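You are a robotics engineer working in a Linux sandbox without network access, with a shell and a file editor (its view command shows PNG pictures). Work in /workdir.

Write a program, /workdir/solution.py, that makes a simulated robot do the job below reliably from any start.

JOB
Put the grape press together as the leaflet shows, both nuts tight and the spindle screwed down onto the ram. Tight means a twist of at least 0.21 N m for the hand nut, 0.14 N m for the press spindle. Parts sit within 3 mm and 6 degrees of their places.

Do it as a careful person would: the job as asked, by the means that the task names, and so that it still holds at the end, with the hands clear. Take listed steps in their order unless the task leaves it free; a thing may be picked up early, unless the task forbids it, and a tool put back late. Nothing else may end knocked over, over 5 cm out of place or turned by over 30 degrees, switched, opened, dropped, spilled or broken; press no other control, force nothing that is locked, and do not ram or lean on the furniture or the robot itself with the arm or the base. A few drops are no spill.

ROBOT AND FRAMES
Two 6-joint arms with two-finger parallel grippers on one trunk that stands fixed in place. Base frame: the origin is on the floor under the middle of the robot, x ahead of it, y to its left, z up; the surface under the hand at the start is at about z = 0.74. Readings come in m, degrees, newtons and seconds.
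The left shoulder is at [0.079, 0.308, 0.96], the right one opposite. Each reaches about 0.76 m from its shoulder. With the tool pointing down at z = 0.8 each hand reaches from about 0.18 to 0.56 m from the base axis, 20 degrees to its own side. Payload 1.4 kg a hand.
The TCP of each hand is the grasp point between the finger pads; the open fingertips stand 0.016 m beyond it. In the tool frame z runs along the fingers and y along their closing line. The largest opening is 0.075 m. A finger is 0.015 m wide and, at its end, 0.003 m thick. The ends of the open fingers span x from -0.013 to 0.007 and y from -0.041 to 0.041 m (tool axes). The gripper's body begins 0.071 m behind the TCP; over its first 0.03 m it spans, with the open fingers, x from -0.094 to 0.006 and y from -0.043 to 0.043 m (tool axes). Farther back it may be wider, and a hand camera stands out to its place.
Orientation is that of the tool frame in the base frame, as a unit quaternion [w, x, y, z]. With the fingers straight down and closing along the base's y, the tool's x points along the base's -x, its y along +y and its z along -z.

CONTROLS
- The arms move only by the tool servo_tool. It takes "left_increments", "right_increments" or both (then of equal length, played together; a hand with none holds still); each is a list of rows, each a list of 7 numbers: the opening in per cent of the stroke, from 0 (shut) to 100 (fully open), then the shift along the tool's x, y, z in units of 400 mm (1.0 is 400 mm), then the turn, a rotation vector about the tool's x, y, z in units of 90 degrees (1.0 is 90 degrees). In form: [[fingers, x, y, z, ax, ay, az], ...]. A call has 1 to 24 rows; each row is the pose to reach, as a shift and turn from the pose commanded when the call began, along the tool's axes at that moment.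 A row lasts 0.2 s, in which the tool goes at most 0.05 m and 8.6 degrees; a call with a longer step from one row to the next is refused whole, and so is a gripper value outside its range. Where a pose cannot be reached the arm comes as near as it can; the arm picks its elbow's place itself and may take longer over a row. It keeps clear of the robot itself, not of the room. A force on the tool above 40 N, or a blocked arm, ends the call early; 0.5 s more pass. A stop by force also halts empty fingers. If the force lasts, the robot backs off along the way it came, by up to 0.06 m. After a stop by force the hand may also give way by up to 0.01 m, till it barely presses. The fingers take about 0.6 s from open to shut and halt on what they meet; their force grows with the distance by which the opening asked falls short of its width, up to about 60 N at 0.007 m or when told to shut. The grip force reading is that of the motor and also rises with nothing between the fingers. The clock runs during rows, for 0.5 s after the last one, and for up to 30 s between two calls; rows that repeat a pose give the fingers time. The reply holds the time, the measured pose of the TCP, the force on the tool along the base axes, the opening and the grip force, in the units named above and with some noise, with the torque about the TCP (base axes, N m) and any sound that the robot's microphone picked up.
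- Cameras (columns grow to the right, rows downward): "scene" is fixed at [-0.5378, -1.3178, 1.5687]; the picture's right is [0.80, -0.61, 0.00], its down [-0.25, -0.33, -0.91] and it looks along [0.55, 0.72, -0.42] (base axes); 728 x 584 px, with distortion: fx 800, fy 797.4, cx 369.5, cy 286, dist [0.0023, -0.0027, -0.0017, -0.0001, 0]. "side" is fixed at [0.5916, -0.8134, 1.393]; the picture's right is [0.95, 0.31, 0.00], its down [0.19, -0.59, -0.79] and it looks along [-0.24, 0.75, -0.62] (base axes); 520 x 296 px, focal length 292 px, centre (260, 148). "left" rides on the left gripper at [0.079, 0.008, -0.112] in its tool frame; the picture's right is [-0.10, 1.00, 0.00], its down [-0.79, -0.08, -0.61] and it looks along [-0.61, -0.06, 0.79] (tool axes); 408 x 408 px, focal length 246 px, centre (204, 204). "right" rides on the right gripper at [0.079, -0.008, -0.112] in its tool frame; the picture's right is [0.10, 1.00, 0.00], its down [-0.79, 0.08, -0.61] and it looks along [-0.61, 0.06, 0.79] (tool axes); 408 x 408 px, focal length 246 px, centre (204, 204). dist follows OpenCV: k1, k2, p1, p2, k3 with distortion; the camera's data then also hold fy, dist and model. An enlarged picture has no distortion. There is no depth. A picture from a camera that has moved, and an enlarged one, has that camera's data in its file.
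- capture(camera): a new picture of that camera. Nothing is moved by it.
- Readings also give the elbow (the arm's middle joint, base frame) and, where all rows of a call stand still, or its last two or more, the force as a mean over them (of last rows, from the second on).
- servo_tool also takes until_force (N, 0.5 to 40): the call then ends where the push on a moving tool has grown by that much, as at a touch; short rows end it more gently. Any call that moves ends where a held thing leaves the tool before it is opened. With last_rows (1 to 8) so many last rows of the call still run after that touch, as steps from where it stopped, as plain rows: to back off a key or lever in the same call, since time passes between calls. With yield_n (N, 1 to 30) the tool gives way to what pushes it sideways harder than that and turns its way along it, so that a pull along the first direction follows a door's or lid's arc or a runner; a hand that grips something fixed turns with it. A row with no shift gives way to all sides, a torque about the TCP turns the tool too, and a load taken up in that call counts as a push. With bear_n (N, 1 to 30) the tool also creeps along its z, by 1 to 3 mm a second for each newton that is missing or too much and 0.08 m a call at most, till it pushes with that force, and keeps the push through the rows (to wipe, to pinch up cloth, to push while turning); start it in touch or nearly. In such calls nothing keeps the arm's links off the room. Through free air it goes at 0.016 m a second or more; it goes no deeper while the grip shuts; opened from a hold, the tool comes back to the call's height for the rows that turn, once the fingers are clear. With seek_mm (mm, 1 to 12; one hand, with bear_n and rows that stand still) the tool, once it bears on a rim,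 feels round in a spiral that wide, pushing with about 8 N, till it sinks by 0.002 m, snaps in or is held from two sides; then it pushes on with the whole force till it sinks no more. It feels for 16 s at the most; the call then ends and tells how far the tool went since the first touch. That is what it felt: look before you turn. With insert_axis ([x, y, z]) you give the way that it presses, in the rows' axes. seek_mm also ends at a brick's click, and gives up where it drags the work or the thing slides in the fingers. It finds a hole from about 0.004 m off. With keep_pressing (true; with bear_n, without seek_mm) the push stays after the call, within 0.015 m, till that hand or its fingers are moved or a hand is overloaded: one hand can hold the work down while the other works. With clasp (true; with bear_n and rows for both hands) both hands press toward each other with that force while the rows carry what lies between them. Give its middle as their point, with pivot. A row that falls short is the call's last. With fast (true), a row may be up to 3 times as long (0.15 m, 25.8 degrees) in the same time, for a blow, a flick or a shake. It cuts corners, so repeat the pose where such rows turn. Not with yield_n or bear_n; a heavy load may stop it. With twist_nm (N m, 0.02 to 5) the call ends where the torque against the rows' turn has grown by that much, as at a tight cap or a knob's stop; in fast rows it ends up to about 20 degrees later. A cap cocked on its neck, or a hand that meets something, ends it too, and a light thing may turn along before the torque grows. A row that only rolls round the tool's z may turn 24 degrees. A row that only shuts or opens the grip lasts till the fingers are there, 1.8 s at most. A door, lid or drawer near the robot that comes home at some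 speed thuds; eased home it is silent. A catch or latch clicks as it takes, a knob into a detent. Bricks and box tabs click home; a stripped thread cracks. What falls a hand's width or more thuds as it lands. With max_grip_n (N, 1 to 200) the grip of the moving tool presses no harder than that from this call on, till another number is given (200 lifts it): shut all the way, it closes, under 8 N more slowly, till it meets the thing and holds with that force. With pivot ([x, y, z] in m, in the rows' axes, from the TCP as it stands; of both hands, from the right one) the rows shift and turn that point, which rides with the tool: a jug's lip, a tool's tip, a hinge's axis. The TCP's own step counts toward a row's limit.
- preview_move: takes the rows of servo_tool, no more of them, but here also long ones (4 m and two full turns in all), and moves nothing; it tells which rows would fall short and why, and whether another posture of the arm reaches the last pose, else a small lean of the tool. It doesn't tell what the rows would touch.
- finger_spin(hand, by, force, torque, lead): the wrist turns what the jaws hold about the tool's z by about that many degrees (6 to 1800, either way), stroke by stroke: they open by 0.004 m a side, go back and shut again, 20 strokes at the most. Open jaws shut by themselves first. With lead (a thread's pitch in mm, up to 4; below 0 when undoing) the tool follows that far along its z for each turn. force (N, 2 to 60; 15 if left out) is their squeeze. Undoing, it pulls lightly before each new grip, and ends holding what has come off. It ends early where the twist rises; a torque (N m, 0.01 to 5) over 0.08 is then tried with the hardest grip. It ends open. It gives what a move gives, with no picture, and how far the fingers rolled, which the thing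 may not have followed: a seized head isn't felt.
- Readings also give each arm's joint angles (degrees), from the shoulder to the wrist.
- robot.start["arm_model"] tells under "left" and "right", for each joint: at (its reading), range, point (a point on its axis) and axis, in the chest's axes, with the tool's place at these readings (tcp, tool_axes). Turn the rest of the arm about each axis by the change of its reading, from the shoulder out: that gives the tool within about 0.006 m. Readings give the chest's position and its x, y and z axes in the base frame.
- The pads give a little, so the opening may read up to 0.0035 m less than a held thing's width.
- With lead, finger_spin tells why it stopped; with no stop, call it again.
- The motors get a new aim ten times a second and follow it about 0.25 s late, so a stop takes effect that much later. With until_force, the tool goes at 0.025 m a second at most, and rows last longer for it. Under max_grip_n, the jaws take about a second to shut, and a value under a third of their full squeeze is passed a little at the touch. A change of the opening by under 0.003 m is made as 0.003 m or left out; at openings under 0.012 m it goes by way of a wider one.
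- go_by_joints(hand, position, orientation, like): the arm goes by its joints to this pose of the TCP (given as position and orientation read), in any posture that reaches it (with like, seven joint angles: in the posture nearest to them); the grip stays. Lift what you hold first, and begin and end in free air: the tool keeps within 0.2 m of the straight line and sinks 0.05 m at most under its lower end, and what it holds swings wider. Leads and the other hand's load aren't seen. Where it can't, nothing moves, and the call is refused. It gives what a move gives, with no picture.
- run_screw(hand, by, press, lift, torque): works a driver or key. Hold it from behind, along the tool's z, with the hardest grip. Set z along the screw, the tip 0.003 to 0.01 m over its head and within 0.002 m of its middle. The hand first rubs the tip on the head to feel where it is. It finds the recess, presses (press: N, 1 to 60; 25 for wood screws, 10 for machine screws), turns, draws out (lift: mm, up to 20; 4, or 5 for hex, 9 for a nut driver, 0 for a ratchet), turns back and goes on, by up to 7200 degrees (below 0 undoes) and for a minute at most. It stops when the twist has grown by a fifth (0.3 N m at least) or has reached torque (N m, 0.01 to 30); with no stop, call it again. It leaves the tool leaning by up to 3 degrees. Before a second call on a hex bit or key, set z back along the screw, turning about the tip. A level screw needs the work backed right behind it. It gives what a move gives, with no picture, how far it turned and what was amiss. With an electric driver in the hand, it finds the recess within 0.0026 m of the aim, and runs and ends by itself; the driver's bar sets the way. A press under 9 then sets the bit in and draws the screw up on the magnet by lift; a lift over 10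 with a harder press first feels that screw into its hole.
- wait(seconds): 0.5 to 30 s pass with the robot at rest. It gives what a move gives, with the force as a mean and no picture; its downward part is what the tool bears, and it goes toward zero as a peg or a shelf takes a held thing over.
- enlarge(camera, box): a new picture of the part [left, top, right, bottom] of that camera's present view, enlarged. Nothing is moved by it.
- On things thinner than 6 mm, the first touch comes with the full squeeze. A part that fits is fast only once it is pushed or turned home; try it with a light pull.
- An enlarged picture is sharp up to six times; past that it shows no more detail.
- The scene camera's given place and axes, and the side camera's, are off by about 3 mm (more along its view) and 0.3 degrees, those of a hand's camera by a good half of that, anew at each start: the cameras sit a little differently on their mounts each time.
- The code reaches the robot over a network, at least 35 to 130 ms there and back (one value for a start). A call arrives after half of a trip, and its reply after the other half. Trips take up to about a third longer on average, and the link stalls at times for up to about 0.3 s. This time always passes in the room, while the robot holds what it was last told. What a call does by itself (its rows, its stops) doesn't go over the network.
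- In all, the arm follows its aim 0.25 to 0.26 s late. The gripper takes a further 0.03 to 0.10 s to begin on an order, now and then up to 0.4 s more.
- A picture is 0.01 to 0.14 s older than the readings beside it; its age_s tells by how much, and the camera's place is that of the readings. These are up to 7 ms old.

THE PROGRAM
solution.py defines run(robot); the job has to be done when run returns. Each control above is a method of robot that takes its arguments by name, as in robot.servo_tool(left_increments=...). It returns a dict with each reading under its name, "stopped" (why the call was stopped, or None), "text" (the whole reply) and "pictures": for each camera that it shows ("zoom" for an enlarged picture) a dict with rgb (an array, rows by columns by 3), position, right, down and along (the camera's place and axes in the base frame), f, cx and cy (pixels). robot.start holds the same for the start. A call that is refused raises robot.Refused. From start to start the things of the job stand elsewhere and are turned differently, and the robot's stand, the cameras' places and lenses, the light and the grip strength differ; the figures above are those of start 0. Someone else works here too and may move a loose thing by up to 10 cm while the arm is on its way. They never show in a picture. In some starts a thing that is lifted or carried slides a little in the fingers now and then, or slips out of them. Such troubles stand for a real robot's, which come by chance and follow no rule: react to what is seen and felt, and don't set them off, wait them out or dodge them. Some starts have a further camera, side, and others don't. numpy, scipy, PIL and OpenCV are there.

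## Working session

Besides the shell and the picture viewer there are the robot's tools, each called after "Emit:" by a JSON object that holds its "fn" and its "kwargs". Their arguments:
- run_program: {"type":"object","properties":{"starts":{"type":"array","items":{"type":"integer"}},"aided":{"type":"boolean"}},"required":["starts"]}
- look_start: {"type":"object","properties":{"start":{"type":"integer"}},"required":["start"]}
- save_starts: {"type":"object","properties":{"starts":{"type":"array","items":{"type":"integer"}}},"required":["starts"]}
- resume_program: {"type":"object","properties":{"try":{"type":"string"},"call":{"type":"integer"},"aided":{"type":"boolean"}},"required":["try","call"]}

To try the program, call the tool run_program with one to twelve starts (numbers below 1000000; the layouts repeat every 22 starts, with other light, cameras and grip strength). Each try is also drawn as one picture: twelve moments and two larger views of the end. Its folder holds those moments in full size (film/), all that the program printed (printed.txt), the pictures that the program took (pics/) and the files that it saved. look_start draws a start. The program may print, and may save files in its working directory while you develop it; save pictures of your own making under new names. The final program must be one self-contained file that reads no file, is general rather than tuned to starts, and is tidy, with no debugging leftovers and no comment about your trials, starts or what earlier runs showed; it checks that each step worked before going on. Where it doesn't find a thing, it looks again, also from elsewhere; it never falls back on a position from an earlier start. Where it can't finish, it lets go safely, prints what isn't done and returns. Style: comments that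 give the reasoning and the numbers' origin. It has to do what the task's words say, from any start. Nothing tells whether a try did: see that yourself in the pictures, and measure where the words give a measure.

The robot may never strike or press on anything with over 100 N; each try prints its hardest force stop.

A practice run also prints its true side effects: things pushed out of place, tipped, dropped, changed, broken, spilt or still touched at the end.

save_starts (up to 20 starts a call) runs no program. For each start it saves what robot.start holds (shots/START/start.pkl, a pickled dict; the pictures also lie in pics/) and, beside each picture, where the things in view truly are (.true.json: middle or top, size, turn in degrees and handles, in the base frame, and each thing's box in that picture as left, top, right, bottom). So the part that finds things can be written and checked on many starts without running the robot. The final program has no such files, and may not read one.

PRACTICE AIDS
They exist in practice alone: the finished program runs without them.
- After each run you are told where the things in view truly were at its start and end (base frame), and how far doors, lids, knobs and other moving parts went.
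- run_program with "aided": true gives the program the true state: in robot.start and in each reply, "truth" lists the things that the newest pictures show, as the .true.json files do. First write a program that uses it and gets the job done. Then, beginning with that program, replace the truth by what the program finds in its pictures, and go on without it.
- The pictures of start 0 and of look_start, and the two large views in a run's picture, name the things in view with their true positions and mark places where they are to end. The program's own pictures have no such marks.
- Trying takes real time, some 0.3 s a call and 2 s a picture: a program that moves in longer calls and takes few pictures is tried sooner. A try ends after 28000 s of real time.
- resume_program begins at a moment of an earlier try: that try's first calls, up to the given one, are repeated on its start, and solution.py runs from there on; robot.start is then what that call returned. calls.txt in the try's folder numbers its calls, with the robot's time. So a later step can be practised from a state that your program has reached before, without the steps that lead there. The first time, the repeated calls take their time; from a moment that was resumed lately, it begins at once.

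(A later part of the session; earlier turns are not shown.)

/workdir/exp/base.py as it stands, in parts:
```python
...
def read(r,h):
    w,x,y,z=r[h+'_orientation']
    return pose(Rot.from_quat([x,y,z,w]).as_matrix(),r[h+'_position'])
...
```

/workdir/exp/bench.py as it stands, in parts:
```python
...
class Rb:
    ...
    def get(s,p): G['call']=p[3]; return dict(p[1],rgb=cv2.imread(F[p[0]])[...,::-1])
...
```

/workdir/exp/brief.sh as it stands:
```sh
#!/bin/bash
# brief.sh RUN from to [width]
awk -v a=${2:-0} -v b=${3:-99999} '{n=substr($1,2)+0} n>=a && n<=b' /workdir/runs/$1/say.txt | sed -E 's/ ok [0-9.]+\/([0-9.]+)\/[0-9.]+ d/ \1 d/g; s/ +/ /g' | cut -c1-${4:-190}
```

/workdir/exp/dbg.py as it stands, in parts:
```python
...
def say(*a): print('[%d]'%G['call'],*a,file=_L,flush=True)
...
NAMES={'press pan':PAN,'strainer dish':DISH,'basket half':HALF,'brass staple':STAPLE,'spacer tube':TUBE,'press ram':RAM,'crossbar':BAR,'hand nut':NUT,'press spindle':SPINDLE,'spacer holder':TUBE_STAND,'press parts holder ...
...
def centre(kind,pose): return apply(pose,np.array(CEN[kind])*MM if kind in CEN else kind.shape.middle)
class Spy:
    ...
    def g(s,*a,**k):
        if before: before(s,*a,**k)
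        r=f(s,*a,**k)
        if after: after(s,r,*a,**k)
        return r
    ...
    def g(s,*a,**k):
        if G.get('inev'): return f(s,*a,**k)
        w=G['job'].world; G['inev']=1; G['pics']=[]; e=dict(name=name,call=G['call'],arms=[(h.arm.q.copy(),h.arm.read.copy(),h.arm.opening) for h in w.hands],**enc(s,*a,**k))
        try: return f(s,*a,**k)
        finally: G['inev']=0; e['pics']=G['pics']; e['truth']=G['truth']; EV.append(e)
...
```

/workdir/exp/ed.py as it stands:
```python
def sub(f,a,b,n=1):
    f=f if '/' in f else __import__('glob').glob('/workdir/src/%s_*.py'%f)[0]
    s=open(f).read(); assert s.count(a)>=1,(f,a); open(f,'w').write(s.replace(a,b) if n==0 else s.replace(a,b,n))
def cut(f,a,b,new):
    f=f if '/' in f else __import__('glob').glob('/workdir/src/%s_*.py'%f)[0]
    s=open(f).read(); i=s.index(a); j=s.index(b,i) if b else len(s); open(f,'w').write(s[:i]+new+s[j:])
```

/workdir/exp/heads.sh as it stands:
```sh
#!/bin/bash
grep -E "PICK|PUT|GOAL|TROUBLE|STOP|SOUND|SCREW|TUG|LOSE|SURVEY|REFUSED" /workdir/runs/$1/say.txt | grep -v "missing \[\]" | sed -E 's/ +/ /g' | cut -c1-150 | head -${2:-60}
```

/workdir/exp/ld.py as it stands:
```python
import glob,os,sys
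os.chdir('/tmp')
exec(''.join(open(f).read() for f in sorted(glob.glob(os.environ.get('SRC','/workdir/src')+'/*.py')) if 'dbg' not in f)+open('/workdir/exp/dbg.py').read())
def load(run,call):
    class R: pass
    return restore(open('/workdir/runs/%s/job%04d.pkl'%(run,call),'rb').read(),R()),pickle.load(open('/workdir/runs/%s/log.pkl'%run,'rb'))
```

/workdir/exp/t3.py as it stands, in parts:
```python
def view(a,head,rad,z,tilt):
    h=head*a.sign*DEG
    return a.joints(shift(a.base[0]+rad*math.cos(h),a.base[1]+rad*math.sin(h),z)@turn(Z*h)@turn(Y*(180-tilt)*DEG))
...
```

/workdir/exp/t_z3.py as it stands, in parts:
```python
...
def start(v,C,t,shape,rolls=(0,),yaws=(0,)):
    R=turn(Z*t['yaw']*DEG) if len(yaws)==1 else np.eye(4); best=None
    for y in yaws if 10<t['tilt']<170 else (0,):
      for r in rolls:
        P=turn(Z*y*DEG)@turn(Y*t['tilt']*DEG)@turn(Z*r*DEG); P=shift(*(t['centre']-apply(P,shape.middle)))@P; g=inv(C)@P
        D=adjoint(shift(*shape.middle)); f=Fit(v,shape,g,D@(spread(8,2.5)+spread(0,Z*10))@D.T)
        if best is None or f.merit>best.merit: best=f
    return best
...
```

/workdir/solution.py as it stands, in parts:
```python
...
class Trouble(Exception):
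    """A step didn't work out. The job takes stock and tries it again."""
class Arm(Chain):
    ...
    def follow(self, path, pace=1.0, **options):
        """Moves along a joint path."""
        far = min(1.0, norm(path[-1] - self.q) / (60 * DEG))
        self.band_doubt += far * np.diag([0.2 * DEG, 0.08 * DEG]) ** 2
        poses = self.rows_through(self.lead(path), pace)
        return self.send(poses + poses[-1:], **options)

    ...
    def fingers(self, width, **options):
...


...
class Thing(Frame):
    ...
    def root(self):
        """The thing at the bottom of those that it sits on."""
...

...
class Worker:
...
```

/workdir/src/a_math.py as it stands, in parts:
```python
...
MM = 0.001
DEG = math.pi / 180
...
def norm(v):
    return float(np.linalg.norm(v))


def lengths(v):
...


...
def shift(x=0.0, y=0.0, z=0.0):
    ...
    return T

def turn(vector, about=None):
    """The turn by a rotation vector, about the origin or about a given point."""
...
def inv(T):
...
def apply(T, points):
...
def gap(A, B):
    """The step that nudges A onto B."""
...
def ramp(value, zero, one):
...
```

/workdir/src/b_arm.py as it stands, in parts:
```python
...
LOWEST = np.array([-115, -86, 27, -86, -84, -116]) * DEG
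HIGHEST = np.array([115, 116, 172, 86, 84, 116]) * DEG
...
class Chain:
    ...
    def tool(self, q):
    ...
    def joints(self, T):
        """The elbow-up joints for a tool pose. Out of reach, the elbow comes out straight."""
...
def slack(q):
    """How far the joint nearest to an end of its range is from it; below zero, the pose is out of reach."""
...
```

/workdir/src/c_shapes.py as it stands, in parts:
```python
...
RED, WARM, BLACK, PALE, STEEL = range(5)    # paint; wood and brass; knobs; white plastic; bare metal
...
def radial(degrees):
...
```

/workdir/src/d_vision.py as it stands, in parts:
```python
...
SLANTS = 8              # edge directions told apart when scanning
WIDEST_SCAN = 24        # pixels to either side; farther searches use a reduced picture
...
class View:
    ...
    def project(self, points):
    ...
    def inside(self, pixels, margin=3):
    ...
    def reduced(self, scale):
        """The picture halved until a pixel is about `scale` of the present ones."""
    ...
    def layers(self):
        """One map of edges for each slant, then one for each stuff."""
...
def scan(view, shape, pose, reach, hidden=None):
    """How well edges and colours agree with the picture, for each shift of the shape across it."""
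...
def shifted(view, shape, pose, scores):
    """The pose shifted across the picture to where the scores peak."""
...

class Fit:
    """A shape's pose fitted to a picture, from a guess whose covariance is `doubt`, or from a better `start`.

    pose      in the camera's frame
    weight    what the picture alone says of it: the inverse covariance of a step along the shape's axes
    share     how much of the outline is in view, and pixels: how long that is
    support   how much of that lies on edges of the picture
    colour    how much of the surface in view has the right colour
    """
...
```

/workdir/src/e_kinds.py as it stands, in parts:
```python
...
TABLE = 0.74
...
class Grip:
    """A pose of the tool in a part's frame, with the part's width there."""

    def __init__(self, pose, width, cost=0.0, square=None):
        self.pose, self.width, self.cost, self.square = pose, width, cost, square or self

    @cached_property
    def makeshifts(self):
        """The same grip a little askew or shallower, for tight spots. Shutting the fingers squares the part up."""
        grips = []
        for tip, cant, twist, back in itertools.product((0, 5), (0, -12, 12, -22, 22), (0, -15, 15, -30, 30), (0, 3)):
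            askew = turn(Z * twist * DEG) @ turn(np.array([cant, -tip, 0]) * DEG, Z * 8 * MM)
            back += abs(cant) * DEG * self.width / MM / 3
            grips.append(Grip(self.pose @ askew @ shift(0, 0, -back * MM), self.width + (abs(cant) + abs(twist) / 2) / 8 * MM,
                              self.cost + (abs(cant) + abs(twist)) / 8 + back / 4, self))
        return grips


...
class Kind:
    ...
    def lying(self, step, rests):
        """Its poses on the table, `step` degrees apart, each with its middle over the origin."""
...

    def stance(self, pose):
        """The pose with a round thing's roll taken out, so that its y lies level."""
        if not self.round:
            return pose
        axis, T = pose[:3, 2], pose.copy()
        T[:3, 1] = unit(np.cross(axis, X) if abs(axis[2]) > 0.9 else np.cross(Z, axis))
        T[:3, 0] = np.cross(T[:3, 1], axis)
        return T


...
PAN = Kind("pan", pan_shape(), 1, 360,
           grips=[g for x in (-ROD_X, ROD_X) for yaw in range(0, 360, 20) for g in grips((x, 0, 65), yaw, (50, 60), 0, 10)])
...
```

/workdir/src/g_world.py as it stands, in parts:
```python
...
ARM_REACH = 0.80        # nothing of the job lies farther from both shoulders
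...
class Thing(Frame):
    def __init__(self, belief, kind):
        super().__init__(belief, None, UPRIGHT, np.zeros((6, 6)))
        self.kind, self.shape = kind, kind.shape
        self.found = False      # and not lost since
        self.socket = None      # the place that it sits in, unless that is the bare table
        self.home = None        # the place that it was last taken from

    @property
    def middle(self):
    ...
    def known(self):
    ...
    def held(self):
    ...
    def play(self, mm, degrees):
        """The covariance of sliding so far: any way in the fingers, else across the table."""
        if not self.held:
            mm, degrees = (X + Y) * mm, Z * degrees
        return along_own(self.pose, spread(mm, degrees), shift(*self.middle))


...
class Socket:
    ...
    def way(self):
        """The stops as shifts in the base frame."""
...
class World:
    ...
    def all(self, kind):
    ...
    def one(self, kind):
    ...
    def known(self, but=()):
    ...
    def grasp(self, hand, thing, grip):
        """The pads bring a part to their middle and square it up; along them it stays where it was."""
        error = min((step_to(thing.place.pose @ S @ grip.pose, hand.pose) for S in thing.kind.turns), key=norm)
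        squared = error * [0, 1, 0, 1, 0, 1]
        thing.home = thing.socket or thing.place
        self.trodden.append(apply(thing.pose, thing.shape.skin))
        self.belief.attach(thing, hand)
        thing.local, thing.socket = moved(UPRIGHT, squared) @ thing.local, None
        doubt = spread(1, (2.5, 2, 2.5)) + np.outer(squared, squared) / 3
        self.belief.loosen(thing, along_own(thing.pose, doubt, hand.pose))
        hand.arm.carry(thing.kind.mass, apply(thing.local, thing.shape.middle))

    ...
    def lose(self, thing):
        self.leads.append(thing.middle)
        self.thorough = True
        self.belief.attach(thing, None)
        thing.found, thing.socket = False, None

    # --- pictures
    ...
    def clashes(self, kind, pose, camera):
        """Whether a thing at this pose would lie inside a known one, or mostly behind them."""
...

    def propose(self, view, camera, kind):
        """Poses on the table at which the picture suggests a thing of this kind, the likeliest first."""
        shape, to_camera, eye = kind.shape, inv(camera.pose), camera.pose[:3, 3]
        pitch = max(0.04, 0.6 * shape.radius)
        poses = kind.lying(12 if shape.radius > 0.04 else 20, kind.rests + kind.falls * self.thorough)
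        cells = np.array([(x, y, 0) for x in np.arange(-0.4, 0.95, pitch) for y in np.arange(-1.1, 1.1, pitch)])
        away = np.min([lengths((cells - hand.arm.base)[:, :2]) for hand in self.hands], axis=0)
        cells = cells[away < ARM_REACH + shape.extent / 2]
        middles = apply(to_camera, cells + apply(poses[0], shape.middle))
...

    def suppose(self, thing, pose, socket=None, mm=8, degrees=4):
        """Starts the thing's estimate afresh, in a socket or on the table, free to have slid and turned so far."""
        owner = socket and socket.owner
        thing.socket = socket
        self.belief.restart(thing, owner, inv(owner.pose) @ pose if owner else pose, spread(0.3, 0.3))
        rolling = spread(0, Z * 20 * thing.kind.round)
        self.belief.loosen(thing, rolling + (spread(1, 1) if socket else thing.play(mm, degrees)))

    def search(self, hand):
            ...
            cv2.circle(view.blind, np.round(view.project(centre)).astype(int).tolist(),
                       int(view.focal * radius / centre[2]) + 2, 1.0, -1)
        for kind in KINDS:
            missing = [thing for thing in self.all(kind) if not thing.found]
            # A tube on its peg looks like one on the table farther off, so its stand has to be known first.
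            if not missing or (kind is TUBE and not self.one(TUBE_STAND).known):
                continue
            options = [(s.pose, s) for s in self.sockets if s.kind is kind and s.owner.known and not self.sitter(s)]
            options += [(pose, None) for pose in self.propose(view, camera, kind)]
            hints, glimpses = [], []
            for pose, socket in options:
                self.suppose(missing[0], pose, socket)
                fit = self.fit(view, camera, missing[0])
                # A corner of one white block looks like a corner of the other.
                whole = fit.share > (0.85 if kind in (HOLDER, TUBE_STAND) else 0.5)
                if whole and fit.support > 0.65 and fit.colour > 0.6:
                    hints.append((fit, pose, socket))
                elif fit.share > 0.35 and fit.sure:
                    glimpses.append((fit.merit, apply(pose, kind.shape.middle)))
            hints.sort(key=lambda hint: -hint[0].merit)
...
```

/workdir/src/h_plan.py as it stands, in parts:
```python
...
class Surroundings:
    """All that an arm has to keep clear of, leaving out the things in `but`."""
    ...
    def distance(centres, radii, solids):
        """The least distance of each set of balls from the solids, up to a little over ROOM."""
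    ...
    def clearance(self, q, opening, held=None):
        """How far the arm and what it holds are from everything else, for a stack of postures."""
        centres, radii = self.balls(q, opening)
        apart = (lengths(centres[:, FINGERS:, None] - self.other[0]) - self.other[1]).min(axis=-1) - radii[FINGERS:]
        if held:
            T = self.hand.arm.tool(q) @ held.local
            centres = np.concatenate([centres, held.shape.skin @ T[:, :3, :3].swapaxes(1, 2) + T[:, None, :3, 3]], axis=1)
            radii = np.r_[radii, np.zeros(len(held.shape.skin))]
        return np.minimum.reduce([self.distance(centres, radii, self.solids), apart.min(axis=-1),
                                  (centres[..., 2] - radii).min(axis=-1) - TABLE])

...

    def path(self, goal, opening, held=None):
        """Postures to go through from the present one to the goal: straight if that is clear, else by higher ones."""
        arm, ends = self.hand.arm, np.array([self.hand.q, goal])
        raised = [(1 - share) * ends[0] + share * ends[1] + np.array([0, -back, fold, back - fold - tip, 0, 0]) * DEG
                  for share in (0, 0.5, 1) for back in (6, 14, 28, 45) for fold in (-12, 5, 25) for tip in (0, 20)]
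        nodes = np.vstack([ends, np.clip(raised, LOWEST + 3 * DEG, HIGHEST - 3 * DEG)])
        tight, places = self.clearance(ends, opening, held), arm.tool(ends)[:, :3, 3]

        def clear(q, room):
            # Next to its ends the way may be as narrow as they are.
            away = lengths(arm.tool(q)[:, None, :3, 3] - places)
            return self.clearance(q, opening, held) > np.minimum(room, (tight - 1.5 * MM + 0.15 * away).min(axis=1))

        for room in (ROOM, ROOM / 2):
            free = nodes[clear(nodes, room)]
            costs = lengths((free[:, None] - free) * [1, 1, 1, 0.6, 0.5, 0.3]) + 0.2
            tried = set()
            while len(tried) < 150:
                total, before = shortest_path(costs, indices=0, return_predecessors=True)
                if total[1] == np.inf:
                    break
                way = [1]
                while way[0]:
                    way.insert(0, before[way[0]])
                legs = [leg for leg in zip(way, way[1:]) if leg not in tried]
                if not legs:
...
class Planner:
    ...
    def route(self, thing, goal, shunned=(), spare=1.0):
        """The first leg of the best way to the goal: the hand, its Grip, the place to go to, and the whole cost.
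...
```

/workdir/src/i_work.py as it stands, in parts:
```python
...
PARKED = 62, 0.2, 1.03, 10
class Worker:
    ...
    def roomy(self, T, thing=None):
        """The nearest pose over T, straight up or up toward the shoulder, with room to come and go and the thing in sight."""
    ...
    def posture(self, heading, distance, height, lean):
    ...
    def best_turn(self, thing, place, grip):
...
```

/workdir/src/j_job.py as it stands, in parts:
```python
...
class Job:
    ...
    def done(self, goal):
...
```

```bash
cd /workdir && cp -r src old/src027 && cat > /tmp/e.py <<'E'
exec(open('/workdir/exp/ed.py').read())
cut('h','    def path(self, goal, opening, held=None):','        tight, places = self.clearance','''    def exposure(self, points):
        """What it would cost to lose a part there: more from higher up, over other things, and toward the trunk."""
        crowd = sum(np.exp(-(lengths((points - apply(pose, shape.middle))[..., :2]) / (0.7 * shape.radius + 0.03)) ** 2)
                    for shape, pose in self.solids[1:])
        return (points[..., 2] - TABLE) / 0.1 + crowd + 3 * ramp(points[..., 0], 0.24, 0.17)

    def detours(self, ends):
        """Postures round the way between two others: with the arm drawn back, and with the tool higher or aside."""
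        arm, between = self.hand.arm, np.linspace(*ends, 5)
        raised = [q + np.array([0, -back, fold, back - fold - tip, 0, 0]) * DEG
                  for q in between[::2] for back in (6, 14, 28, 45) for fold in (-12, 5, 25) for tip in (0, 20)]
        tools = arm.tool(between)
        low, high = sorted(tools[[0, -1], 2, 3])
        asides = [0 * X] + [(0.12 if heading % 90 else 0.07) * radial(heading) for heading in range(0, 360, 45)]
        aside = arm.joints(np.array([shift(*way + Z * (height - T[2, 3])) @ T for T in tools for way in asides
                                     for height in (low + 0.015, (low + high) / 2 + 0.03, high + 0.015, high + 0.08)]))
        return np.vstack([np.clip(raised, LOWEST + 3 * DEG, HIGHEST - 3 * DEG), aside[slack(aside) > 5 * DEG]])

    def path(self, goal, opening, held=None):
        """Postures to go through from the present one to the goal. Parts are carried low and over the bare table."""
        arm, ends = self.hand.arm, np.array([self.hand.q, goal])
        nodes = np.vstack([ends, self.detours(ends)])
''')
sub('h','''            tried = set()
            while len(tried) < 150:''','''            if held:
                middles = (arm.tool(free) @ held.local)[:, :3] @ np.r_[held.shape.middle, 1]
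                legs = middles - middles[:, None]
                costs += 2 * lengths(legs) * sum(self.exposure(middles[:, None] + share * legs) for share in (0.125, 0.375, 0.625, 0.875))
            tried = set()
            while len(tried) < 800:''')
E
python3 /tmp/e.py; export OMP_NUM_THREADS=1 OPENBLAS_NUM_THREADS=1; cat > /tmp/d1.py <<'E'
exec(open('/workdir/exp/ld.py').read())
job,L=load('027_start12',791); w=job.world; hand=w.hands[0]; wk=job.workers[hand]; nut=wk.held
place=[g for g in job.steps[6] if not g.tight][0].start
spin=wk.best_turn(nut,place,nut.grip); T=shift(*place.way[0])@place.pose@spin@nut.grip.pose; R=wk.roomy(T); q=hand.arm.joints(R)
S=Surroundings(w,hand); t0=time.time(); p=S.path(q,0.031,nut); print(time.time()-t0,hand.pose[:3,3]/MM,hand.arm.tool(np.array(p))[:,:3,3]/MM)
import glob
for run in ('027_start13','027_start11','026_start8'):
  for f in sorted(glob.glob('/workdir/runs/%s/job*.pkl'%run))[:1 if '13' in run else 12]:
    job,L=load(run,int(f[-8:-4])); w=job.world
    goal=[g for st in job.steps[job.steps_done:] for g in sorted(st,key=lambda goal: -apply(goal.pose, goal.kind.shape.middle)[0]) if not job.done(g)][0]; goal=getattr(goal,'start',goal)
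    th=[t for t in w.all(goal.kind) if t.known and t.root is not goal.owner.root]
    if not th: continue
    hand,grip,place,c,t=min([(*job.planner.route(t,goal),t) for t in th],key=lambda r:r[3]); wk=job.workers[hand]
    for o in w.hands:
        if o is not hand: o.arm.q=job.workers[o].posture(*PARKED)
    spin=wk.best_turn(t,t.place,grip); T=t.place.pose@spin@grip.pose; hand.arm.q=hand.arm.joints(T)-hand.offset; hand.arm.read=hand.arm.tool(hand.arm.q); way=t.place.way[0]
    w.grasp(hand,t,grip.square); hand.arm.opening=hand.arm.width=grip.width
    hand.arm.q=hand.arm.joints(shift(*way)@T)-hand.offset; hand.arm.q=hand.arm.joints(wk.roomy(hand.pose))-hand.offset
    spin=wk.best_turn(t,place,t.grip); R=wk.roomy(shift(*place.way[0])@place.pose@spin@t.grip.pose)
    t0=time.time(); p=Surroundings(w,hand).path(hand.arm.joints(R),grip.width,t); print(t.kind.name[-6:],'%.1fs'%(time.time()-t0),'pan',np.round(w.one(PAN).pose[:2,3]/MM),*[np.round(apply(x@t.local,t.shape.middle)/MM).astype(int) for x in hand.arm.tool(np.array([hand.q]+p))])
E
python3 /tmp/d1.py
```

```text
0.7971558570861816 [212.5 126.  785.5] [[243.2  63.1 800.5]
 [243.2 133.1 901.5]
 [270.7 139.7 947.5]
 [312.  140.2 957.4]]Traceback (most recent call last):
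  File "/tmp/d1.py", line 17, in <module>
    w.grasp(hand,t,grip.square); hand.arm.opening=hand.arm.width=grip.width
    ~~~~~~~^^^^^^^^^^^^^^^^^^^^
  File "<string>", line 2661, in g
KeyError: 'job'
```

```bash
cd /workdir && export OMP_NUM_THREADS=1 OPENBLAS_NUM_THREADS=1; sed -i "s/^    job,L=load(run,int(f\[-8:-4\])); w=job.world/    job,L=load(run,int(f[-8:-4])); w=job.world; G['job']=job; w.trodden=[]/" /tmp/d1.py; python3 /tmp/d1.py | tail -n +5 | sed -E 's/ +/ /g'
```

```text
r dish 1.1s pan [442. -14.] [331 218 797] [426 -3 816] [442 -14 794]
r dish 6.5s pan [403. 114.] [287 344 774] [253 302 788] [238 217 882] [386 122 825] [403 114 802]
t half 9.7s pan [404. 113.] [466 548 807] [502 303 932] [492 157 881] [408 72 894]
t half 0.9s pan [404. 114.] [516 310 807] [501 189 879] [395 159 890]
staple 0.3s pan [404. 114.] [ 511 -355 784] [ 642 -201 798] [564 43 891] [480 128 876]
staple 2.4s pan [400. 107.] [ 547 -141 800] [ 547 -141 815] [430 -70 891] [376 -6 891] [325 93 876]
ram 1.9s pan [401. 109.] [ 393 -140 815] [338 -34 891] [334 8 922] [353 51 922] [401 109 907]
r tube 0.7s pan [401. 109.] [281 488 876] [296 335 890] [335 95 961] [420 10 986]
r tube 0.2s pan [401. 109.] [351 493 875] [383 208 994]
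ossbar 0.7s pan [401. 109.] [ 242 -234 792] [333 20 964] [401 109 949]
nut 0.5s pan [401. 110.] [ 346 -236 774] [ 399 -109 890] [420 11 946]
nut 0.2s pan [401. 109.] [ 407 -237 774] [ 322 -152 789] [299 122 890] [360 213 940] [383 207 946]
pindle 1.0s pan [402. 109.] [ 319 -416 782] [ 329 -349 791] [318 24 971] [403 109 956]
r dish 2.8s pan [492. 185.] [276 339 774] [335 207 864] [492 185 849]
r dish 2.8s pan [491. 186.] [275 340 773] [351 248 864] [421 186 864] [491 186 849]
t half 8.7s pan [492. 185.] [350 659 808] [498 553 820] [397 349 920] [421 210 919] [483 143 911]
t half 0.3s pan [494. 186.] [518 397 807] [400 370 828] [325 320 808]
staple 1.6s pan [493. 185.] [472 20 791] [472 20 806] [525 24 862] [569 55 863] [571 186 876]
staple 0.2s pan [493. 186.] [ 487 -312 792] [ 487 -312 807] [ 516 -109 826]
staple 0.3s pan [484. 171.] [499 -55 853] [ 515 -193 848] [ 462 -318 784]
ram 1.4s pan [483. 168.] [276 105 815] [336 101 891] [392 111 921] [442 134 921] [483 168 906]
r tube 0.1s pan [486. 166.] [404 508 875] [489 267 993]
r tube 0.2s pan [486. 166.] [333 495 875] [337 344 890] [412 67 965] [482 67 994]
ossbar 0.8s pan [486. 166.] [ 255 -192 776] [341 35 935] [486 167 948]
```

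```bash
cd /workdir && cat > /tmp/e.py <<'E'
exec(open('/workdir/exp/ed.py').read())
sub('h','costs += 2 * lengths(legs) * sum(','costs += 1.2 * lengths(legs) * sum(')
sub('e','''    def stance(self, pose):''','''    @cached_property
    def tumbles(self):
        """Its poses at any slant, some 22 degrees apart, each with its middle at the origin."""
        poses = []
        for tilt in np.linspace(0, math.pi, 9):
            for yaw in np.linspace(0, math.tau, max(1, round(16 * math.sin(tilt))), endpoint=False):
                rolls = [0] if self.round else np.arange(0, self.period, 22.5) * DEG
                poses += [turn(Z * yaw) @ turn(Y * tilt) @ turn(Z * roll) @ shift(*-self.shape.middle) for roll in rolls]
        return poses

    def stance(self, pose):''')
sub('g','''        self.home = None        # the place that it was last taken from
''','''        self.home = None        # the place that it was last taken from
        self.lost_at = None     # where it was when it got lost; until it is picked up, it may lie at any slant
''')
sub('g','''        """The covariance of sliding so far: any way in the fingers, else across the table."""
        if not self.held:
            mm, degrees = (X + Y) * mm, Z * degrees
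''','''        """The covariance of sliding so far: any way in the fingers, else across the table, but for a part that fell."""
        if not self.held:
            fallen = 0.4 * (self.lost_at is not None)
            mm, degrees = np.array([1, 1, fallen]) * mm, np.array([fallen, fallen, 1]) * degrees
''')
sub('g','''        thing.home = thing.socket or thing.place
        self.trodden.append(apply(thing.pose, thing.shape.skin))
''','''        self.trodden.append(apply(thing.pose, thing.shape.skin))
        thing.home, thing.lost_at = thing.socket or thing.place, None
''')
sub('g','''        self.leads.append(thing.middle)
        self.thorough = True
''','''        self.leads.append(thing.middle)
        self.thorough = True
        if thing.lost_at is None and thing.kind.mass:
            thing.lost_at = thing.middle
''')
cut('g','    def propose(self, view, camera, kind):','    def suppose(','''    def likely(self, view, camera, kind, cells, pitch):
        """Those of the cells (base frame) that the picture shows with some of the kind's colour.

        With each comes a reduced picture in which the kind is small, and the reach in it of half a pitch.
        """
        middles, radius = apply(inv(camera.pose), cells), kind.shape.radius
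        scales = view.focal / np.maximum(middles[:, 2], 1e-3)
        shown = view.inside(view.project(middles), -scales[:, None] * pitch / 2)
        shown &= (middles[:, 2] > 0.12) & (lengths(middles) < 0.8)
        for cell, middle, scale in zip(cells[shown], middles[shown], scales[shown]):
            level = view.reduced(radius * scale / 26)
            scale *= level.focal / view.focal
            reach = min(math.ceil(0.62 * pitch * scale), WIDEST_SCAN)
            near = int(reach + 0.7 * radius * scale)
            x, y = np.maximum(np.round(level.project(middle)).astype(int) - near, 0)
            around = level.layers[:, y:y + 2 * near, x:x + 2 * near]
            cue = around[SLANTS + kind.stuff] * (around[:SLANTS].max(axis=0) > 0.3 if kind.stuff >= PALE else 1)
            if cue.sum() > 0.08 * (radius * scale) ** 2:
                yield cell, level, reach

    def propose(self, view, camera, kind):
        """Poses on the table at which the picture suggests a thing of this kind, the likeliest first."""
        shape, to_camera, eye = kind.shape, inv(camera.pose), camera.pose[:3, 3]
        pitch = max(0.04, 0.6 * shape.radius)
        poses = kind.lying(12 if shape.radius > 0.04 else 20, kind.rests + kind.falls * self.thorough)
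        height = apply(poses[0], shape.middle)[2]
        cells = np.array([(x, y, height) for x in np.arange(-0.4, 0.95, pitch) for y in np.arange(-1.1, 1.1, pitch)])
        away = np.min([lengths((cells - hand.arm.base)[:, :2]) for hand in self.hands], axis=0)
        found = [(*match(level, shape, to_camera @ shift(*cell * (X + Y)) @ pose, reach), pose) for cell, level, reach in
                 self.likely(view, camera, kind, cells[away < ARM_REACH + shape.extent / 2], pitch) for pose in poses]
        proposals = []
        for score, guess, pose in sorted(found, key=lambda entry: -entry[0])[:80]:
            middle, ray = apply(pose, shape.middle), apply(camera.pose @ guess, shape.middle) - eye
            pose = shift(*(eye + ray * (middle - eye)[2] / ray[2] - middle)) @ pose
            again = any(norm(gap(pose, other) * [1, 1, 1, 0.1, 0.1, 0.1]) < 0.012 for other in proposals)
            if score > 0.4 and len(proposals) < 8 and not again and not self.clashes(kind, pose, camera):
                proposals.append(pose)
        return proposals

    def headroom(self, points):
        """How far points are from the table and from the things on it."""
        return np.min([points[..., 2] - TABLE] + [thing.shape.distance(apply(inv(thing.pose), points))
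                                                  for thing in self.known() if not thing.held], axis=0)

    def perch(self, shape, pose, eye):
        """The pose, slid along the line of sight to where the shape comes to rest on something; None if that is far."""
        sight = apply(pose, shape.middle) - eye
        slides = np.linspace(-0.2, 0.2, 33)[:, None] * sight
        # Its slant is known only roughly, so a few points may dip in.
        free = (self.headroom(apply(pose, shape.skin[:70]) + slides[:, None]) < 0).mean(axis=1) < 0.04
        stops = np.flatnonzero(free[:-1] & ~free[1:])
        return shift(*slides[stops[np.abs(stops - 16).argmin()]]) @ pose if len(stops) else None

    def propped(self, shape, pose):
        """Whether a shape would stay as it lies: its middle has to be amid the points at which it touches."""
        points = apply(pose, shape.skin)
        touching = points[self.headroom(points) < 9 * MM, :2].astype(np.float32)
        return len(touching) > 2 and cv2.pointPolygonTest(cv2.convexHull(touching), apply(pose, shape.middle)[:2].tolist(), True) > -12 * MM

    def propose_fallen(self, view, camera, thing):
        """Poses, at any slant, in which a lost part may lie on or against other things."""
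        shape, to_camera, eye = thing.shape, inv(camera.pose), camera.pose[:3, 3]
        pitch = max(0.04, 0.6 * shape.radius)
        steps = np.arange(-0.2, 0.21, pitch)
        cells = np.array([(x, y, TABLE + z) for x in thing.lost_at[0] + steps for y in thing.lost_at[1] + steps
                          for z in (0.025, 0.065, 0.105, 0.145)])
        near = np.any([other.shape.distance(apply(inv(other.pose), cells)) < shape.radius for other in self.known()], axis=0)
        found = [(*match(level, shape, to_camera @ shift(*cell) @ pose, reach), level) for cell, level, reach in
                 self.likely(view, camera, thing.kind, cells[near], pitch) for pose in thing.kind.tumbles]
        tried, proposals = [], []
        for _, guess, level in sorted(found, key=lambda entry: -entry[0])[:400]:
            if len(tried) < 60 and all(norm(gap(guess, other) * [1, 1, 0.2, 0.1, 0.1, 0.1]) > 0.012 for other in tried):
                tried.append(guess)
                score, guess = climb(level, shape, guess)
                pose = self.perch(shape, camera.pose @ guess, eye)
                if pose is not None and not self.clashes(thing.kind, pose, camera) and self.propped(shape, pose):
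                    proposals.append((match(level, shape, to_camera @ pose, 2)[0], pose))
        return [pose for _, pose in sorted(proposals, key=lambda entry: -entry[0])[:10]]

''')
sub('g','''            options += [(pose, None) for pose in self.propose(view, camera, kind)]
''','''            options += [(pose, None) for pose in self.propose(view, camera, kind)]
            if missing[0].lost_at is not None:
                options += [(pose, None) for pose in self.propose_fallen(view, camera, missing[0])]
''')
sub('d','''class Fit:''','''def match(view, shape, pose, reach):
    """The best score of a scan, and the pose that has it."""
    edges, colour = scan(view, shape, pose, reach)
    scores = edges + 0.4 * colour
    return scores.max(), shifted(view, shape, pose, scores)


def climb(view, shape, pose):
    """Turns a pose and moves it in depth for as long as that makes it match better. Returns as `match` does."""
    score, pose = match(view, shape, pose, 3)
    for size in (1, 1, 0.5, 0.5):
        for axis in (*np.eye(3), *-np.eye(3)):
            middle = apply(pose, shape.middle)
            trials = [turn(axis * size * 9 * DEG, middle) @ pose] + [shift(*middle * axis[2] * size * 0.07) @ pose] * bool(axis[2])
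            score, pose = max([(score, pose)] + [match(view, shape, trial, 3) for trial in trials], key=lambda entry: entry[0])
    return score, pose


class Fit:''')
E
python3 /tmp/e.py; grep -n "^def turn\|^def ramp\|^def gap" -A3 src/a_math.py | head -20
export OMP_NUM_THREADS=1 OPENBLAS_NUM_THREADS=1; cat > exp/x2.py <<'E'
# old snapshots lack the new fields
Thing.lost_at=None; Thing.home=None; World.trodden=[]
_pf=World.propose_fallen
def pf(s,view,camera,thing):
    t0=time.time(); r=_pf(s,view,camera,thing); t=[t for t in G['truth'] if NAMES.get(t['name']) is thing.kind]
    say('  fallen',thing.kind.name,'%.1fs'%(time.time()-t0),[(np.round(centre(thing.kind,p)/MM).astype(int).tolist(),round(math.acos(min(1,p[2,2]))/DEG)) for p in r[:4]],'true',[(np.round(np.array(x['centre'])/MM).astype(int).tolist(),x['tilt']) for x in t]); return r
World.propose_fallen=pf
_s=World.search
def srch(s,hand):
    for t in s.things:
        if not t.found and t.lost_at is None and s.leads: t.lost_at=s.leads[0]
    return _s(s,hand)
World.search=srch
E
SNAP=101 python3 exp/bench.py 027_start13 101 112 exp/x2.py; cut -c1-250 /tmp/b_027_start13/say.txt | head
```

```text
45:def turn(vector, about=None):
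46-    """The turn by a rotation vector, about the origin or about a given point."""
47-    T = np.eye(4)
48-    T[:3, :3] = cv2.Rodrigues(np.asarray(vector, float))[0]
--
54:def turn_of(T):
55-    """The rotation vector of a pose."""
56-    R = T[:3, :3]
57-    v = np.array([R[2, 1] - R[1, 2], R[0, 2] - R[2, 0], R[1, 0] - R[0, 1]]) / 2
--
79:def gap(A, B):
80-    """The step that nudges A onto B."""
81-    return np.r_[B[:3, 3] - A[:3, 3], turn_of(B @ inv(A))]
82-
--
108:def ramp(value, zero, one):
109-    return np.clip((value - zero) / (one - zero), 0, 1)
110-
111-
30 s
[104]   fallen strainer dish 13.8s [([460, 87, 798], 90), ([469, 78, 774], 157), ([471, 82, 774], 43), ([466, 87, 787], 45)] true [([473, 100, 770], 12)]
[104]   confirm strainer dish False 0.90/0.87/0.96 z 0.57/0.87 [458.  79. 795.] tilt 61 [-15.2 -20.7  25.4] 
[104]   confirm strainer dish False 0.82/0.74/0.94 z 0.00/0.00 [ 639. -176.  784.] tilt 62 [ 166.4 -275.8   13.9] 
[104] search: missing ['strainer dish']
[108]   fallen strainer dish 13.0s [([479, 75, 767], 171), ([695, 236, 784], 64), ([481, 77, 763], 9), ([663, 220, 786], 67)] true [([473, 100, 770], 12)]
[108]   confirm strainer dish True 0.95/0.99/0.81 z 1.00/0.90 [476.  72. 769.] tilt 13 [  3.5 -27.6  -1. ] WRONG
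[108] search: missing []
```

```bash
cd /workdir && cat build.sh && cat >> exp/dbg.py <<'E'
_pf0=World.propose_fallen
def _pf1(s,view,camera,thing):
    t0=time.time(); r=_pf0(s,view,camera,thing); t=[t for t in G['truth'] if NAMES.get(t['name']) is thing.kind]
    say('  fallen',thing.kind.name,'%.0fs'%(time.time()-t0),*[(*np.round(centre(thing.kind,p)/MM).astype(int).tolist(),round(math.acos(min(1,p[2,2]))/DEG)) for p in r[:3]],'true',*[(*np.round(np.array(x['centre'])/MM).astype(int).tolist(),x['tilt']) for x in t]); return r
World.propose_fallen=_pf1
E
cat > exp/mkdrop.py <<'E'
# mkdrop.py START:kinds ... -> exp/drop.py, which lets these kinds of parts fall once, late in their carry
import sys,pickle
plan={}
for a in sys.argv[1:]:
    s,k=a.split(':'); st=pickle.load(open('/workdir/shots/%s/start.pkl'%s,'rb')); plan[tuple(round(x,2) for x in list(st['left_position'])+list(st['right_position']))]=k.split(',')
open('/workdir/exp/drop.py','w').write('''
PLAN=%r
_tv=Worker.travel; _put=Worker.put; DROPPED=[]
def _p(s,t,p): G['togoal']=p.owner is not None and p.owner.root.kind is PAN; return _put(s,t,p)
Worker.put=_p
def _t(s,q):
    st=s.world.robot.start; me=np.r_[st['left_position'],st['right_position']]; kinds=PLAN[min(PLAN,key=lambda k:norm(me-k))]; t=s.held
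    if not(t and G.pop('togoal',0) and any(k in t.kind.name for k in kinds) and t not in DROPPED): return _tv(s,q)
    DROPPED.append(t); s.parked=False; rng=np.random.default_rng(int(abs(me).sum()*1e4)+len(DROPPED))
    way=[s.hand.q]+Surroundings(s.world,s.hand).path(q,max(s.arm.opening,s.arm.width),t)
    cum=np.r_[0,np.cumsum(lengths(np.diff(s.arm.tool(np.array(way))[:,:3,3],axis=0)))]; at=max(0.01,cum[-1]-rng.uniform(0.02,0.2))
    for v in [w for w,c in zip(way,cum) if 0<c<at]+[np.array([np.interp(at,cum,c) for c in np.array(way).T])]: s.arm.follow([v-s.hand.offset],0.7)
    say('DROP',t.kind.name,t.middle/MM,'of',np.round(cum[-1]/MM),np.round(at/MM)); print('DROP',G['call'],t.kind.name)
    s.arm.fingers(s.arm.opening+14*MM); s.world.robot.wait(seconds=1); raise Trouble('dropped')
Worker.travel=_t
'''%plan)
print(plan)
E
python3 exp/mkdrop.py 36:dish,half,staple 15:staple,ram,tube 16:ram,bar,spindle 17:bar,nut,spindle; ./build.sh exp/dbg.py exp/drop.py; tail -3 solution.py | cut -c1-100; sed -i 's/PICK|PUT/DROP|PICK|PUT/' exp/heads.sh
```

```text
#!/bin/bash
cd /workdir; cat src/*.py "$@" > solution.py; python3 -m pyflakes solution.py 2>/dev/null | head; python3 -c "import ast;ast.parse(open('/workdir/solution.py').read())"
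{(0.29, 0.42, 0.99, 0.3, -0.15, 0.99): ['dish', 'half', 'staple'], (0.33, 0.42, 0.96, 0.31, -0.3, 0.96): ['staple', 'ram', 'tube'], (0.28, 0.44, 0.96, 0.37, -0.23, 0.96): ['ram', 'bar', 'spindle'], (0.25, 0.48, 0.98, 0.31, -0.12, 0.96): ['bar', 'nut', 'spindle']}
    say('DROP',t.kind.name,t.middle/MM,'of',np.round(cum[-1]/MM),np.round(at/MM)); print('DROP',G['c
    s.arm.fingers(s.arm.opening+14*MM); s.world.robot.wait(seconds=1); raise Trouble('dropped')
Worker.travel=_t
```

Emit:
{"fn": "run_program", "kwargs": {"starts": [36,15,16,17], "aided": true}}

```text
start 36: the program ran to its end; ended at 663 s after 369 calls; force stops 0; side effects: none; picture: runs/028_start36/film.png
truly, at the start (base frame, m): press pan middle [0.427, -0.103, 0.825], turned -1.0 degrees; strainer dish middle [0.37, 0.15, 0.748], turned 110.0 degrees; basket half middle [0.639, 0.151, 0.782], turned -177.0 degrees; basket half middle [0.659, 0.356, 0.782], turned -102.0 degrees; brass staple middle [0.461, -0.471, 0.759], turned -134.0 degrees; spacer tube middle [0.367, 0.306, 0.812], turned -114.0 degrees; brass staple middle [0.286, -0.24, 0.759], turned 161.0 degrees; spacer tube middle [0.431, 0.277, 0.812], turned -114.0 degrees; press ram middle [0.452, -0.3, 0.79], turned -175.0 degrees; crossbar middle [0.357, -0.376, 0.751], turned -92.0 degrees; hand nut middle [0.684, -0.344, 0.749], turned -8.0 degrees; hand nut middle [0.65, -0.534, 0.749], turned 92.0 degrees; press spindle middle [0.67, -0.06, 0.757], turned -16.0 degrees; spacer holder middle [0.399, 0.292, 0.765], turned -114.0 degrees; press parts holder middle [0.595, -0.32, 0.76], turned -90.0 degrees
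truly, at the end (base frame, m): press pan middle [0.427, -0.103, 0.825], turned -1.0 degrees; strainer dish middle [0.426, -0.087, 0.761], turned -127.0 degrees; basket half middle [0.46, -0.089, 0.795], turned -1.0 degrees; basket half middle [0.529, 0.035, 0.773], turned -88.0 degrees; brass staple middle [0.461, -0.471, 0.759], turned -134.0 degrees; spacer tube middle [0.367, 0.306, 0.812], turned -114.0 degrees; brass staple middle [0.286, -0.24, 0.759], turned 161.0 degrees; spacer tube middle [0.431, 0.277, 0.812], turned -114.0 degrees; press ram middle [0.452, -0.3, 0.79], turned -175.0 degrees; crossbar middle [0.357, -0.376, 0.751], turned -92.0 degrees; hand nut middle [0.684, -0.344, 0.749], turned -8.0 degrees; hand nut middle [0.65, -0.534, 0.749], turned 92.0 degrees; press spindle middle [0.67, -0.06, 0.757], turned -16.0 degrees; spacer holder middle [0.399, 0.292, 0.765], turned -114.0 degrees
DROP 81 strainer dish
T83 dropped
DROP 194 basket half
T196 dropped
DROP 260 basket half
T262 dropped
T359 no basket half can be brought to its place
T360 no basket half can be brought to its place
T361 no basket half can be brought to its place
T362 no basket half can be brought to its place
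T363 no basket half can be brought to its place
T364 no basket half can be brought to its place
T365 no basket half can be brought to its place
T366 no basket half can be brought to its place
T367 no basket half can be brought to its place
T368 no basket half can be brought to its place
Not done: basket half, staple, ram, spacer tube, crossbar, nut, spindle, because no basket half can be brought to its place.
calls 369 real 1050 cpu 607 sim 663

start 15: the program ran to its end; ended at 661 s after 568 calls; force stops 0; side effects: none; picture: runs/028_start15/film.png
truly, at the start (base frame, m): press pan middle [0.257, 0.35, 0.825], turned -140.0 degrees; strainer dish middle [0.092, 0.502, 0.748], turned 132.0 degrees; basket half middle [0.26, 0.639, 0.782], turned -77.0 degrees; basket half middle [0.171, 0.814, 0.782], turned 0.0 degrees; brass staple middle [0.494, 0.108, 0.759], turned -39.0 degrees; spacer tube middle [-0.079, 0.566, 0.812], turned -21.0 degrees; brass staple middle [0.559, 0.114, 0.759], turned -87.0 degrees; spacer tube middle [-0.053, 0.631, 0.812], turned -21.0 degrees; press ram middle [0.445, 0.217, 0.79], turned 138.0 degrees; crossbar middle [0.364, 0.107, 0.751], turned -69.0 degrees; hand nut middle [0.574, 0.05, 0.749], turned -38.0 degrees; hand nut middle [0.552, 0.422, 0.749], turned -125.0 degrees; press spindle middle [0.404, 0.527, 0.757], turned 96.0 degrees; press parts holder middle [0.541, 0.301, 0.76], turned -45.0 degrees; press leaflet middle [0.525, 0.68, 0.873], turned -41.0 degrees
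truly, at the end (base frame, m): press pan middle [0.257, 0.35, 0.825], turned -140.0 degrees; strainer dish middle [0.262, 0.336, 0.761], turned 83.0 degrees; basket half middle [0.29, 0.361, 0.795], turned 40.0 degrees; basket half middle [0.213, 0.497, 0.782], turned -29.0 degrees; brass staple middle [0.494, 0.108, 0.759], turned -39.0 degrees; spacer tube middle [-0.079, 0.566, 0.812], turned -21.0 degrees; brass staple middle [0.559, 0.114, 0.759], turned -87.0 degrees; spacer tube middle [-0.053, 0.631, 0.812], turned -21.0 degrees; press ram middle [0.445, 0.217, 0.79], turned 138.0 degrees; crossbar middle [0.364, 0.107, 0.751], turned -69.0 degrees; hand nut middle [0.574, 0.05, 0.749], turned -38.0 degrees; hand nut middle [0.552, 0.422, 0.749], turned -125.0 degrees; press spindle middle [0.404, 0.527, 0.757], turned 96.0 degrees; spacer holder middle [-0.066, 0.599, 0.765], turned -21.0 degrees
T422 something holds the left arm up
T436 something holds the left arm up
T449 something holds the left arm up
T462 something holds the left arm up
T475 something holds the left arm up
T488 something holds the left arm up
T501 something holds the left arm up
T514 something holds the left arm up
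T530 something holds the left arm up
T544 something holds the left arm up
Not done: basket half, staple, ram, spacer tube, crossbar, nut, spindle, because something holds the left arm up.
calls 568 real 742 cpu 238 sim 661

start 16: the program ran to its end; ended at 1796 s after 1010 calls; force stops 0; side effects: none; picture: runs/028_start16/film.png
truly, at the start (base frame, m): press pan middle [0.473, 0.052, 0.825], turned -11.0 degrees; strainer dish middle [0.273, 0.288, 0.748], turned -103.0 degrees; basket half middle [0.474, 0.242, 0.782], turned 81.0 degrees; basket half middle [0.458, 0.448, 0.782], turned -146.0 degrees; brass staple middle [0.345, -0.439, 0.759], turned 25.0 degrees; spacer tube middle [0.237, 0.438, 0.812], turned -101.0 degrees; brass staple middle [0.225, -0.326, 0.759], turned 14.0 degrees; spacer tube middle [0.305, 0.424, 0.812], turned -101.0 degrees; press ram middle [0.374, -0.164, 0.79], turned 100.0 degrees; crossbar middle [0.219, -0.117, 0.751], turned 100.0 degrees; hand nut middle [0.615, -0.132, 0.749], turned 146.0 degrees; hand nut middle [0.401, -0.347, 0.749], turned -108.0 degrees; press spindle middle [0.322, -0.336, 0.757], turned 42.0 degrees; spacer holder middle [0.271, 0.431, 0.765], turned -101.0 degrees; press parts holder middle [0.495, -0.22, 0.76], turned -90.0 degrees
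truly, at the end (base frame, m): 
T320 the staple isn't seen where it should be
DROP 481 ram
T483 dropped
DROP 666 crossbar
T668 dropped
T734 the right arm was stopped: stopped in row 8 (right hand): the held thing left the tool; the commanded pose is now the measured one
T954 the nut isn't seen where it should be
T977 the right arm finds no clear way
T979 the right arm finds no clear way
T981 the right arm finds no clear way
T983 the right arm finds no clear way
T985 the right arm finds no clear way
T987 the right arm finds no clear way
T989 the right arm finds no clear way
T991 the right arm finds no clear way
T993 the right arm finds no clear way
Not done: nut, spindle, because the right arm finds no clear way.
calls 1010 real 2222 cpu 1022 sim 1796

start 17: the program ran to its end; ended at 1411 s after 1126 calls; force stops 0; side effects: none; picture: runs/028_start17/film.png
truly, at the start (base frame, m): press pan middle [0.37, 0.149, 0.825], turned -86.0 degrees; strainer dish middle [0.276, 0.421, 0.748], turned 107.0 degrees; basket half middle [0.478, 0.369, 0.782], turned 98.0 degrees; basket half middle [0.46, 0.462, 0.782], turned 90.0 degrees; brass staple middle [0.589, -0.033, 0.759], turned 44.0 degrees; spacer tube middle [0.365, 0.572, 0.812], turned -106.0 degrees; brass staple middle [0.2, -0.109, 0.759], turned 93.0 degrees; spacer tube middle [0.432, 0.552, 0.812], turned -106.0 degrees; press ram middle [0.346, -0.114, 0.79], turned -86.0 degrees; crossbar middle [0.366, -0.334, 0.751], turned 85.0 degrees; hand nut middle [0.453, -0.313, 0.749], turned 160.0 degrees; hand nut middle [0.71, -0.149, 0.749], turned 69.0 degrees; press spindle middle [0.254, -0.09, 0.757], turned 46.0 degrees; press parts holder middle [0.495, -0.12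, 0.76], turned -90.0 degrees; spacer holder middle [0.398, 0.562, 0.765], turned -106.0 degrees
truly, at the end (base frame, m): press pan middle [0.37, 0.149, 0.825], turned -86.0 degrees; strainer dish middle [0.382, 0.154, 0.761], turned -47.0 degrees; basket half middle [0.391, 0.123, 0.795], turned -75.0 degrees; basket half middle [0.374, 0.184, 0.795], turned 105.0 degrees; brass staple middle [0.458, 0.156, 0.828], turned 88.0 degrees; spacer tube middle [0.365, 0.572, 0.812], turned -106.0 degrees; brass staple middle [0.187, -0.107, 0.746], turned 94.0 degrees; spacer tube middle [0.432, 0.552, 0.812], turned -106.0 degrees; press ram middle [0.346, -0.114, 0.79], turned -86.0 degrees; crossbar middle [0.366, -0.334, 0.751], turned 85.0 degrees; hand nut middle [0.453, -0.313, 0.749], turned 160.0 degrees; hand nut middle [0.71, -0.149, 0.749], turned 69.0 degrees; press spindle middle [0.255, -0.085, 0.756], turned 51.0 degrees; spacer holder middle [0.398, 0.562, 0.765], turned -106.0 degrees
T292 the staple isn't seen where it should be
T325 the left arm doesn't reach
T383 the left arm doesn't reach
T560 the staple doesn't go down into its place
T710 the staple doesn't go down into its place
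T842 the staple doesn't go down into its place
T973 the staple isn't seen where it should be
T986 the staple isn't seen where it should be
T998 the staple isn't seen where it should be
T1008 the staple isn't seen where it should be
T1021 the staple isn't seen where it should be
T1034 the staple isn't seen where it should be
T1044 the staple isn't seen where it should be
T1087 the staple isn't seen where it should be
T1099 the staple isn't seen where it should be
T1125 the staple isn't seen where it should be
Not done: staple, ram, spacer tube, crossbar, nut, spindle, because the staple isn't seen where it should be.
calls 1126 real 1461 cpu 548 sim 1411
```

```bash
cd /workdir; exp/heads.sh 028_start15 16 | tail -12; exp/brief.sh 028_start15 404 437 170 | grep -v travel
```

```text
[179] PUT left strainer dish pan [265.8 334.2 752.6] t=271
[212] GOAL basket half
[212] SURVEY missing ['leaflet', 'spacer holder', 'spacer tube', 'spacer tube']
[212] PICK left basket half at [265.1 633.7 782.6] cost 0.8 t=304
[225] PUT left basket half pan [266.5 334.1 752.6] t=323
[265] PICK left basket half at [292.9 355.2 794.9] cost 0.8 t=370
[281] PUT left basket half pan [266.5 334.2 752.7] t=386
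[316] GOAL basket half
[316] SURVEY missing ['leaflet', 'spacer holder', 'spacer tube', 'spacer tube']
[316] PICK left basket half at [178.4 813.5 782.7] cost 0.3 t=416
[328] PUT left basket half None [190.7 686.9 740. ] t=431
[346] PICK left basket half at [219.9 672.3 783.7] cost 0.8 t=448
[405] REFUSED go_by_joints it found no way there; nothing moved
[407] REFUSED go_by_joints it found no way there; nothing moved
[408] settle (0.2 0.5 -5.4|-0.0 0.1 -0.1) 12 (0.3 0.4 -5.4|0.1 0.2 -0.0)
[412] creep [ 0. 0.1 12.5] 4 lag -2.5 (1.7 0.6 -2.5|0.2 -0.4 0.2)
[414] study pan 0.90 d1.0, half 0.96 d0.3, z:pan 0.94 d0.1, z:half 0.96 d0.1 miss(10.1 0.1 12.0|-0.1 0.5 0.3) err[-1. -0.1 -1.8] t0
[418] creep [-9.3 -7.6 0.1] 4 lag 5.6 (-4.9 -2.8 -3.6|-1.0 1.6 -0.0)
[422] TROUBLE something holds the left arm up
[425] GOAL basket half
[425] SURVEY missing ['leaflet', 'spacer holder', 'spacer tube', 'spacer tube']
[425] PUT left basket half pan [267.2 333.3 752.7] t=520
[428] study pan 0.94 d1.3, half 0.95 d0.2, z:pan 0.93 d0.0, z:half 0.96 d0.1 miss(12.4 -2.6 93.6|-0.6 -0.2 0.4) err[-0.9 0.3 -0.8] t1
[429] settle (-0.7 -0.7 -0.3|-0.0 0.2 0.1) 0 (-0.7 -0.7 -0.3|-0.0 0.2 0.1)
[431] study pan 0.92 d0.3, half 0.95 d0.1, z:pan 0.94 d0.0, z:half 0.96 d0.1 miss(11.1 -0.4 95.3|-0.1 0.2 0.0) err[-1. -0.1 -0.3] t0
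[433] REFUSED go_by_joints it found no way there; nothing moved
[435] REFUSED go_by_joints it found no way there; nothing moved
[436] TROUBLE something holds the left arm up
```

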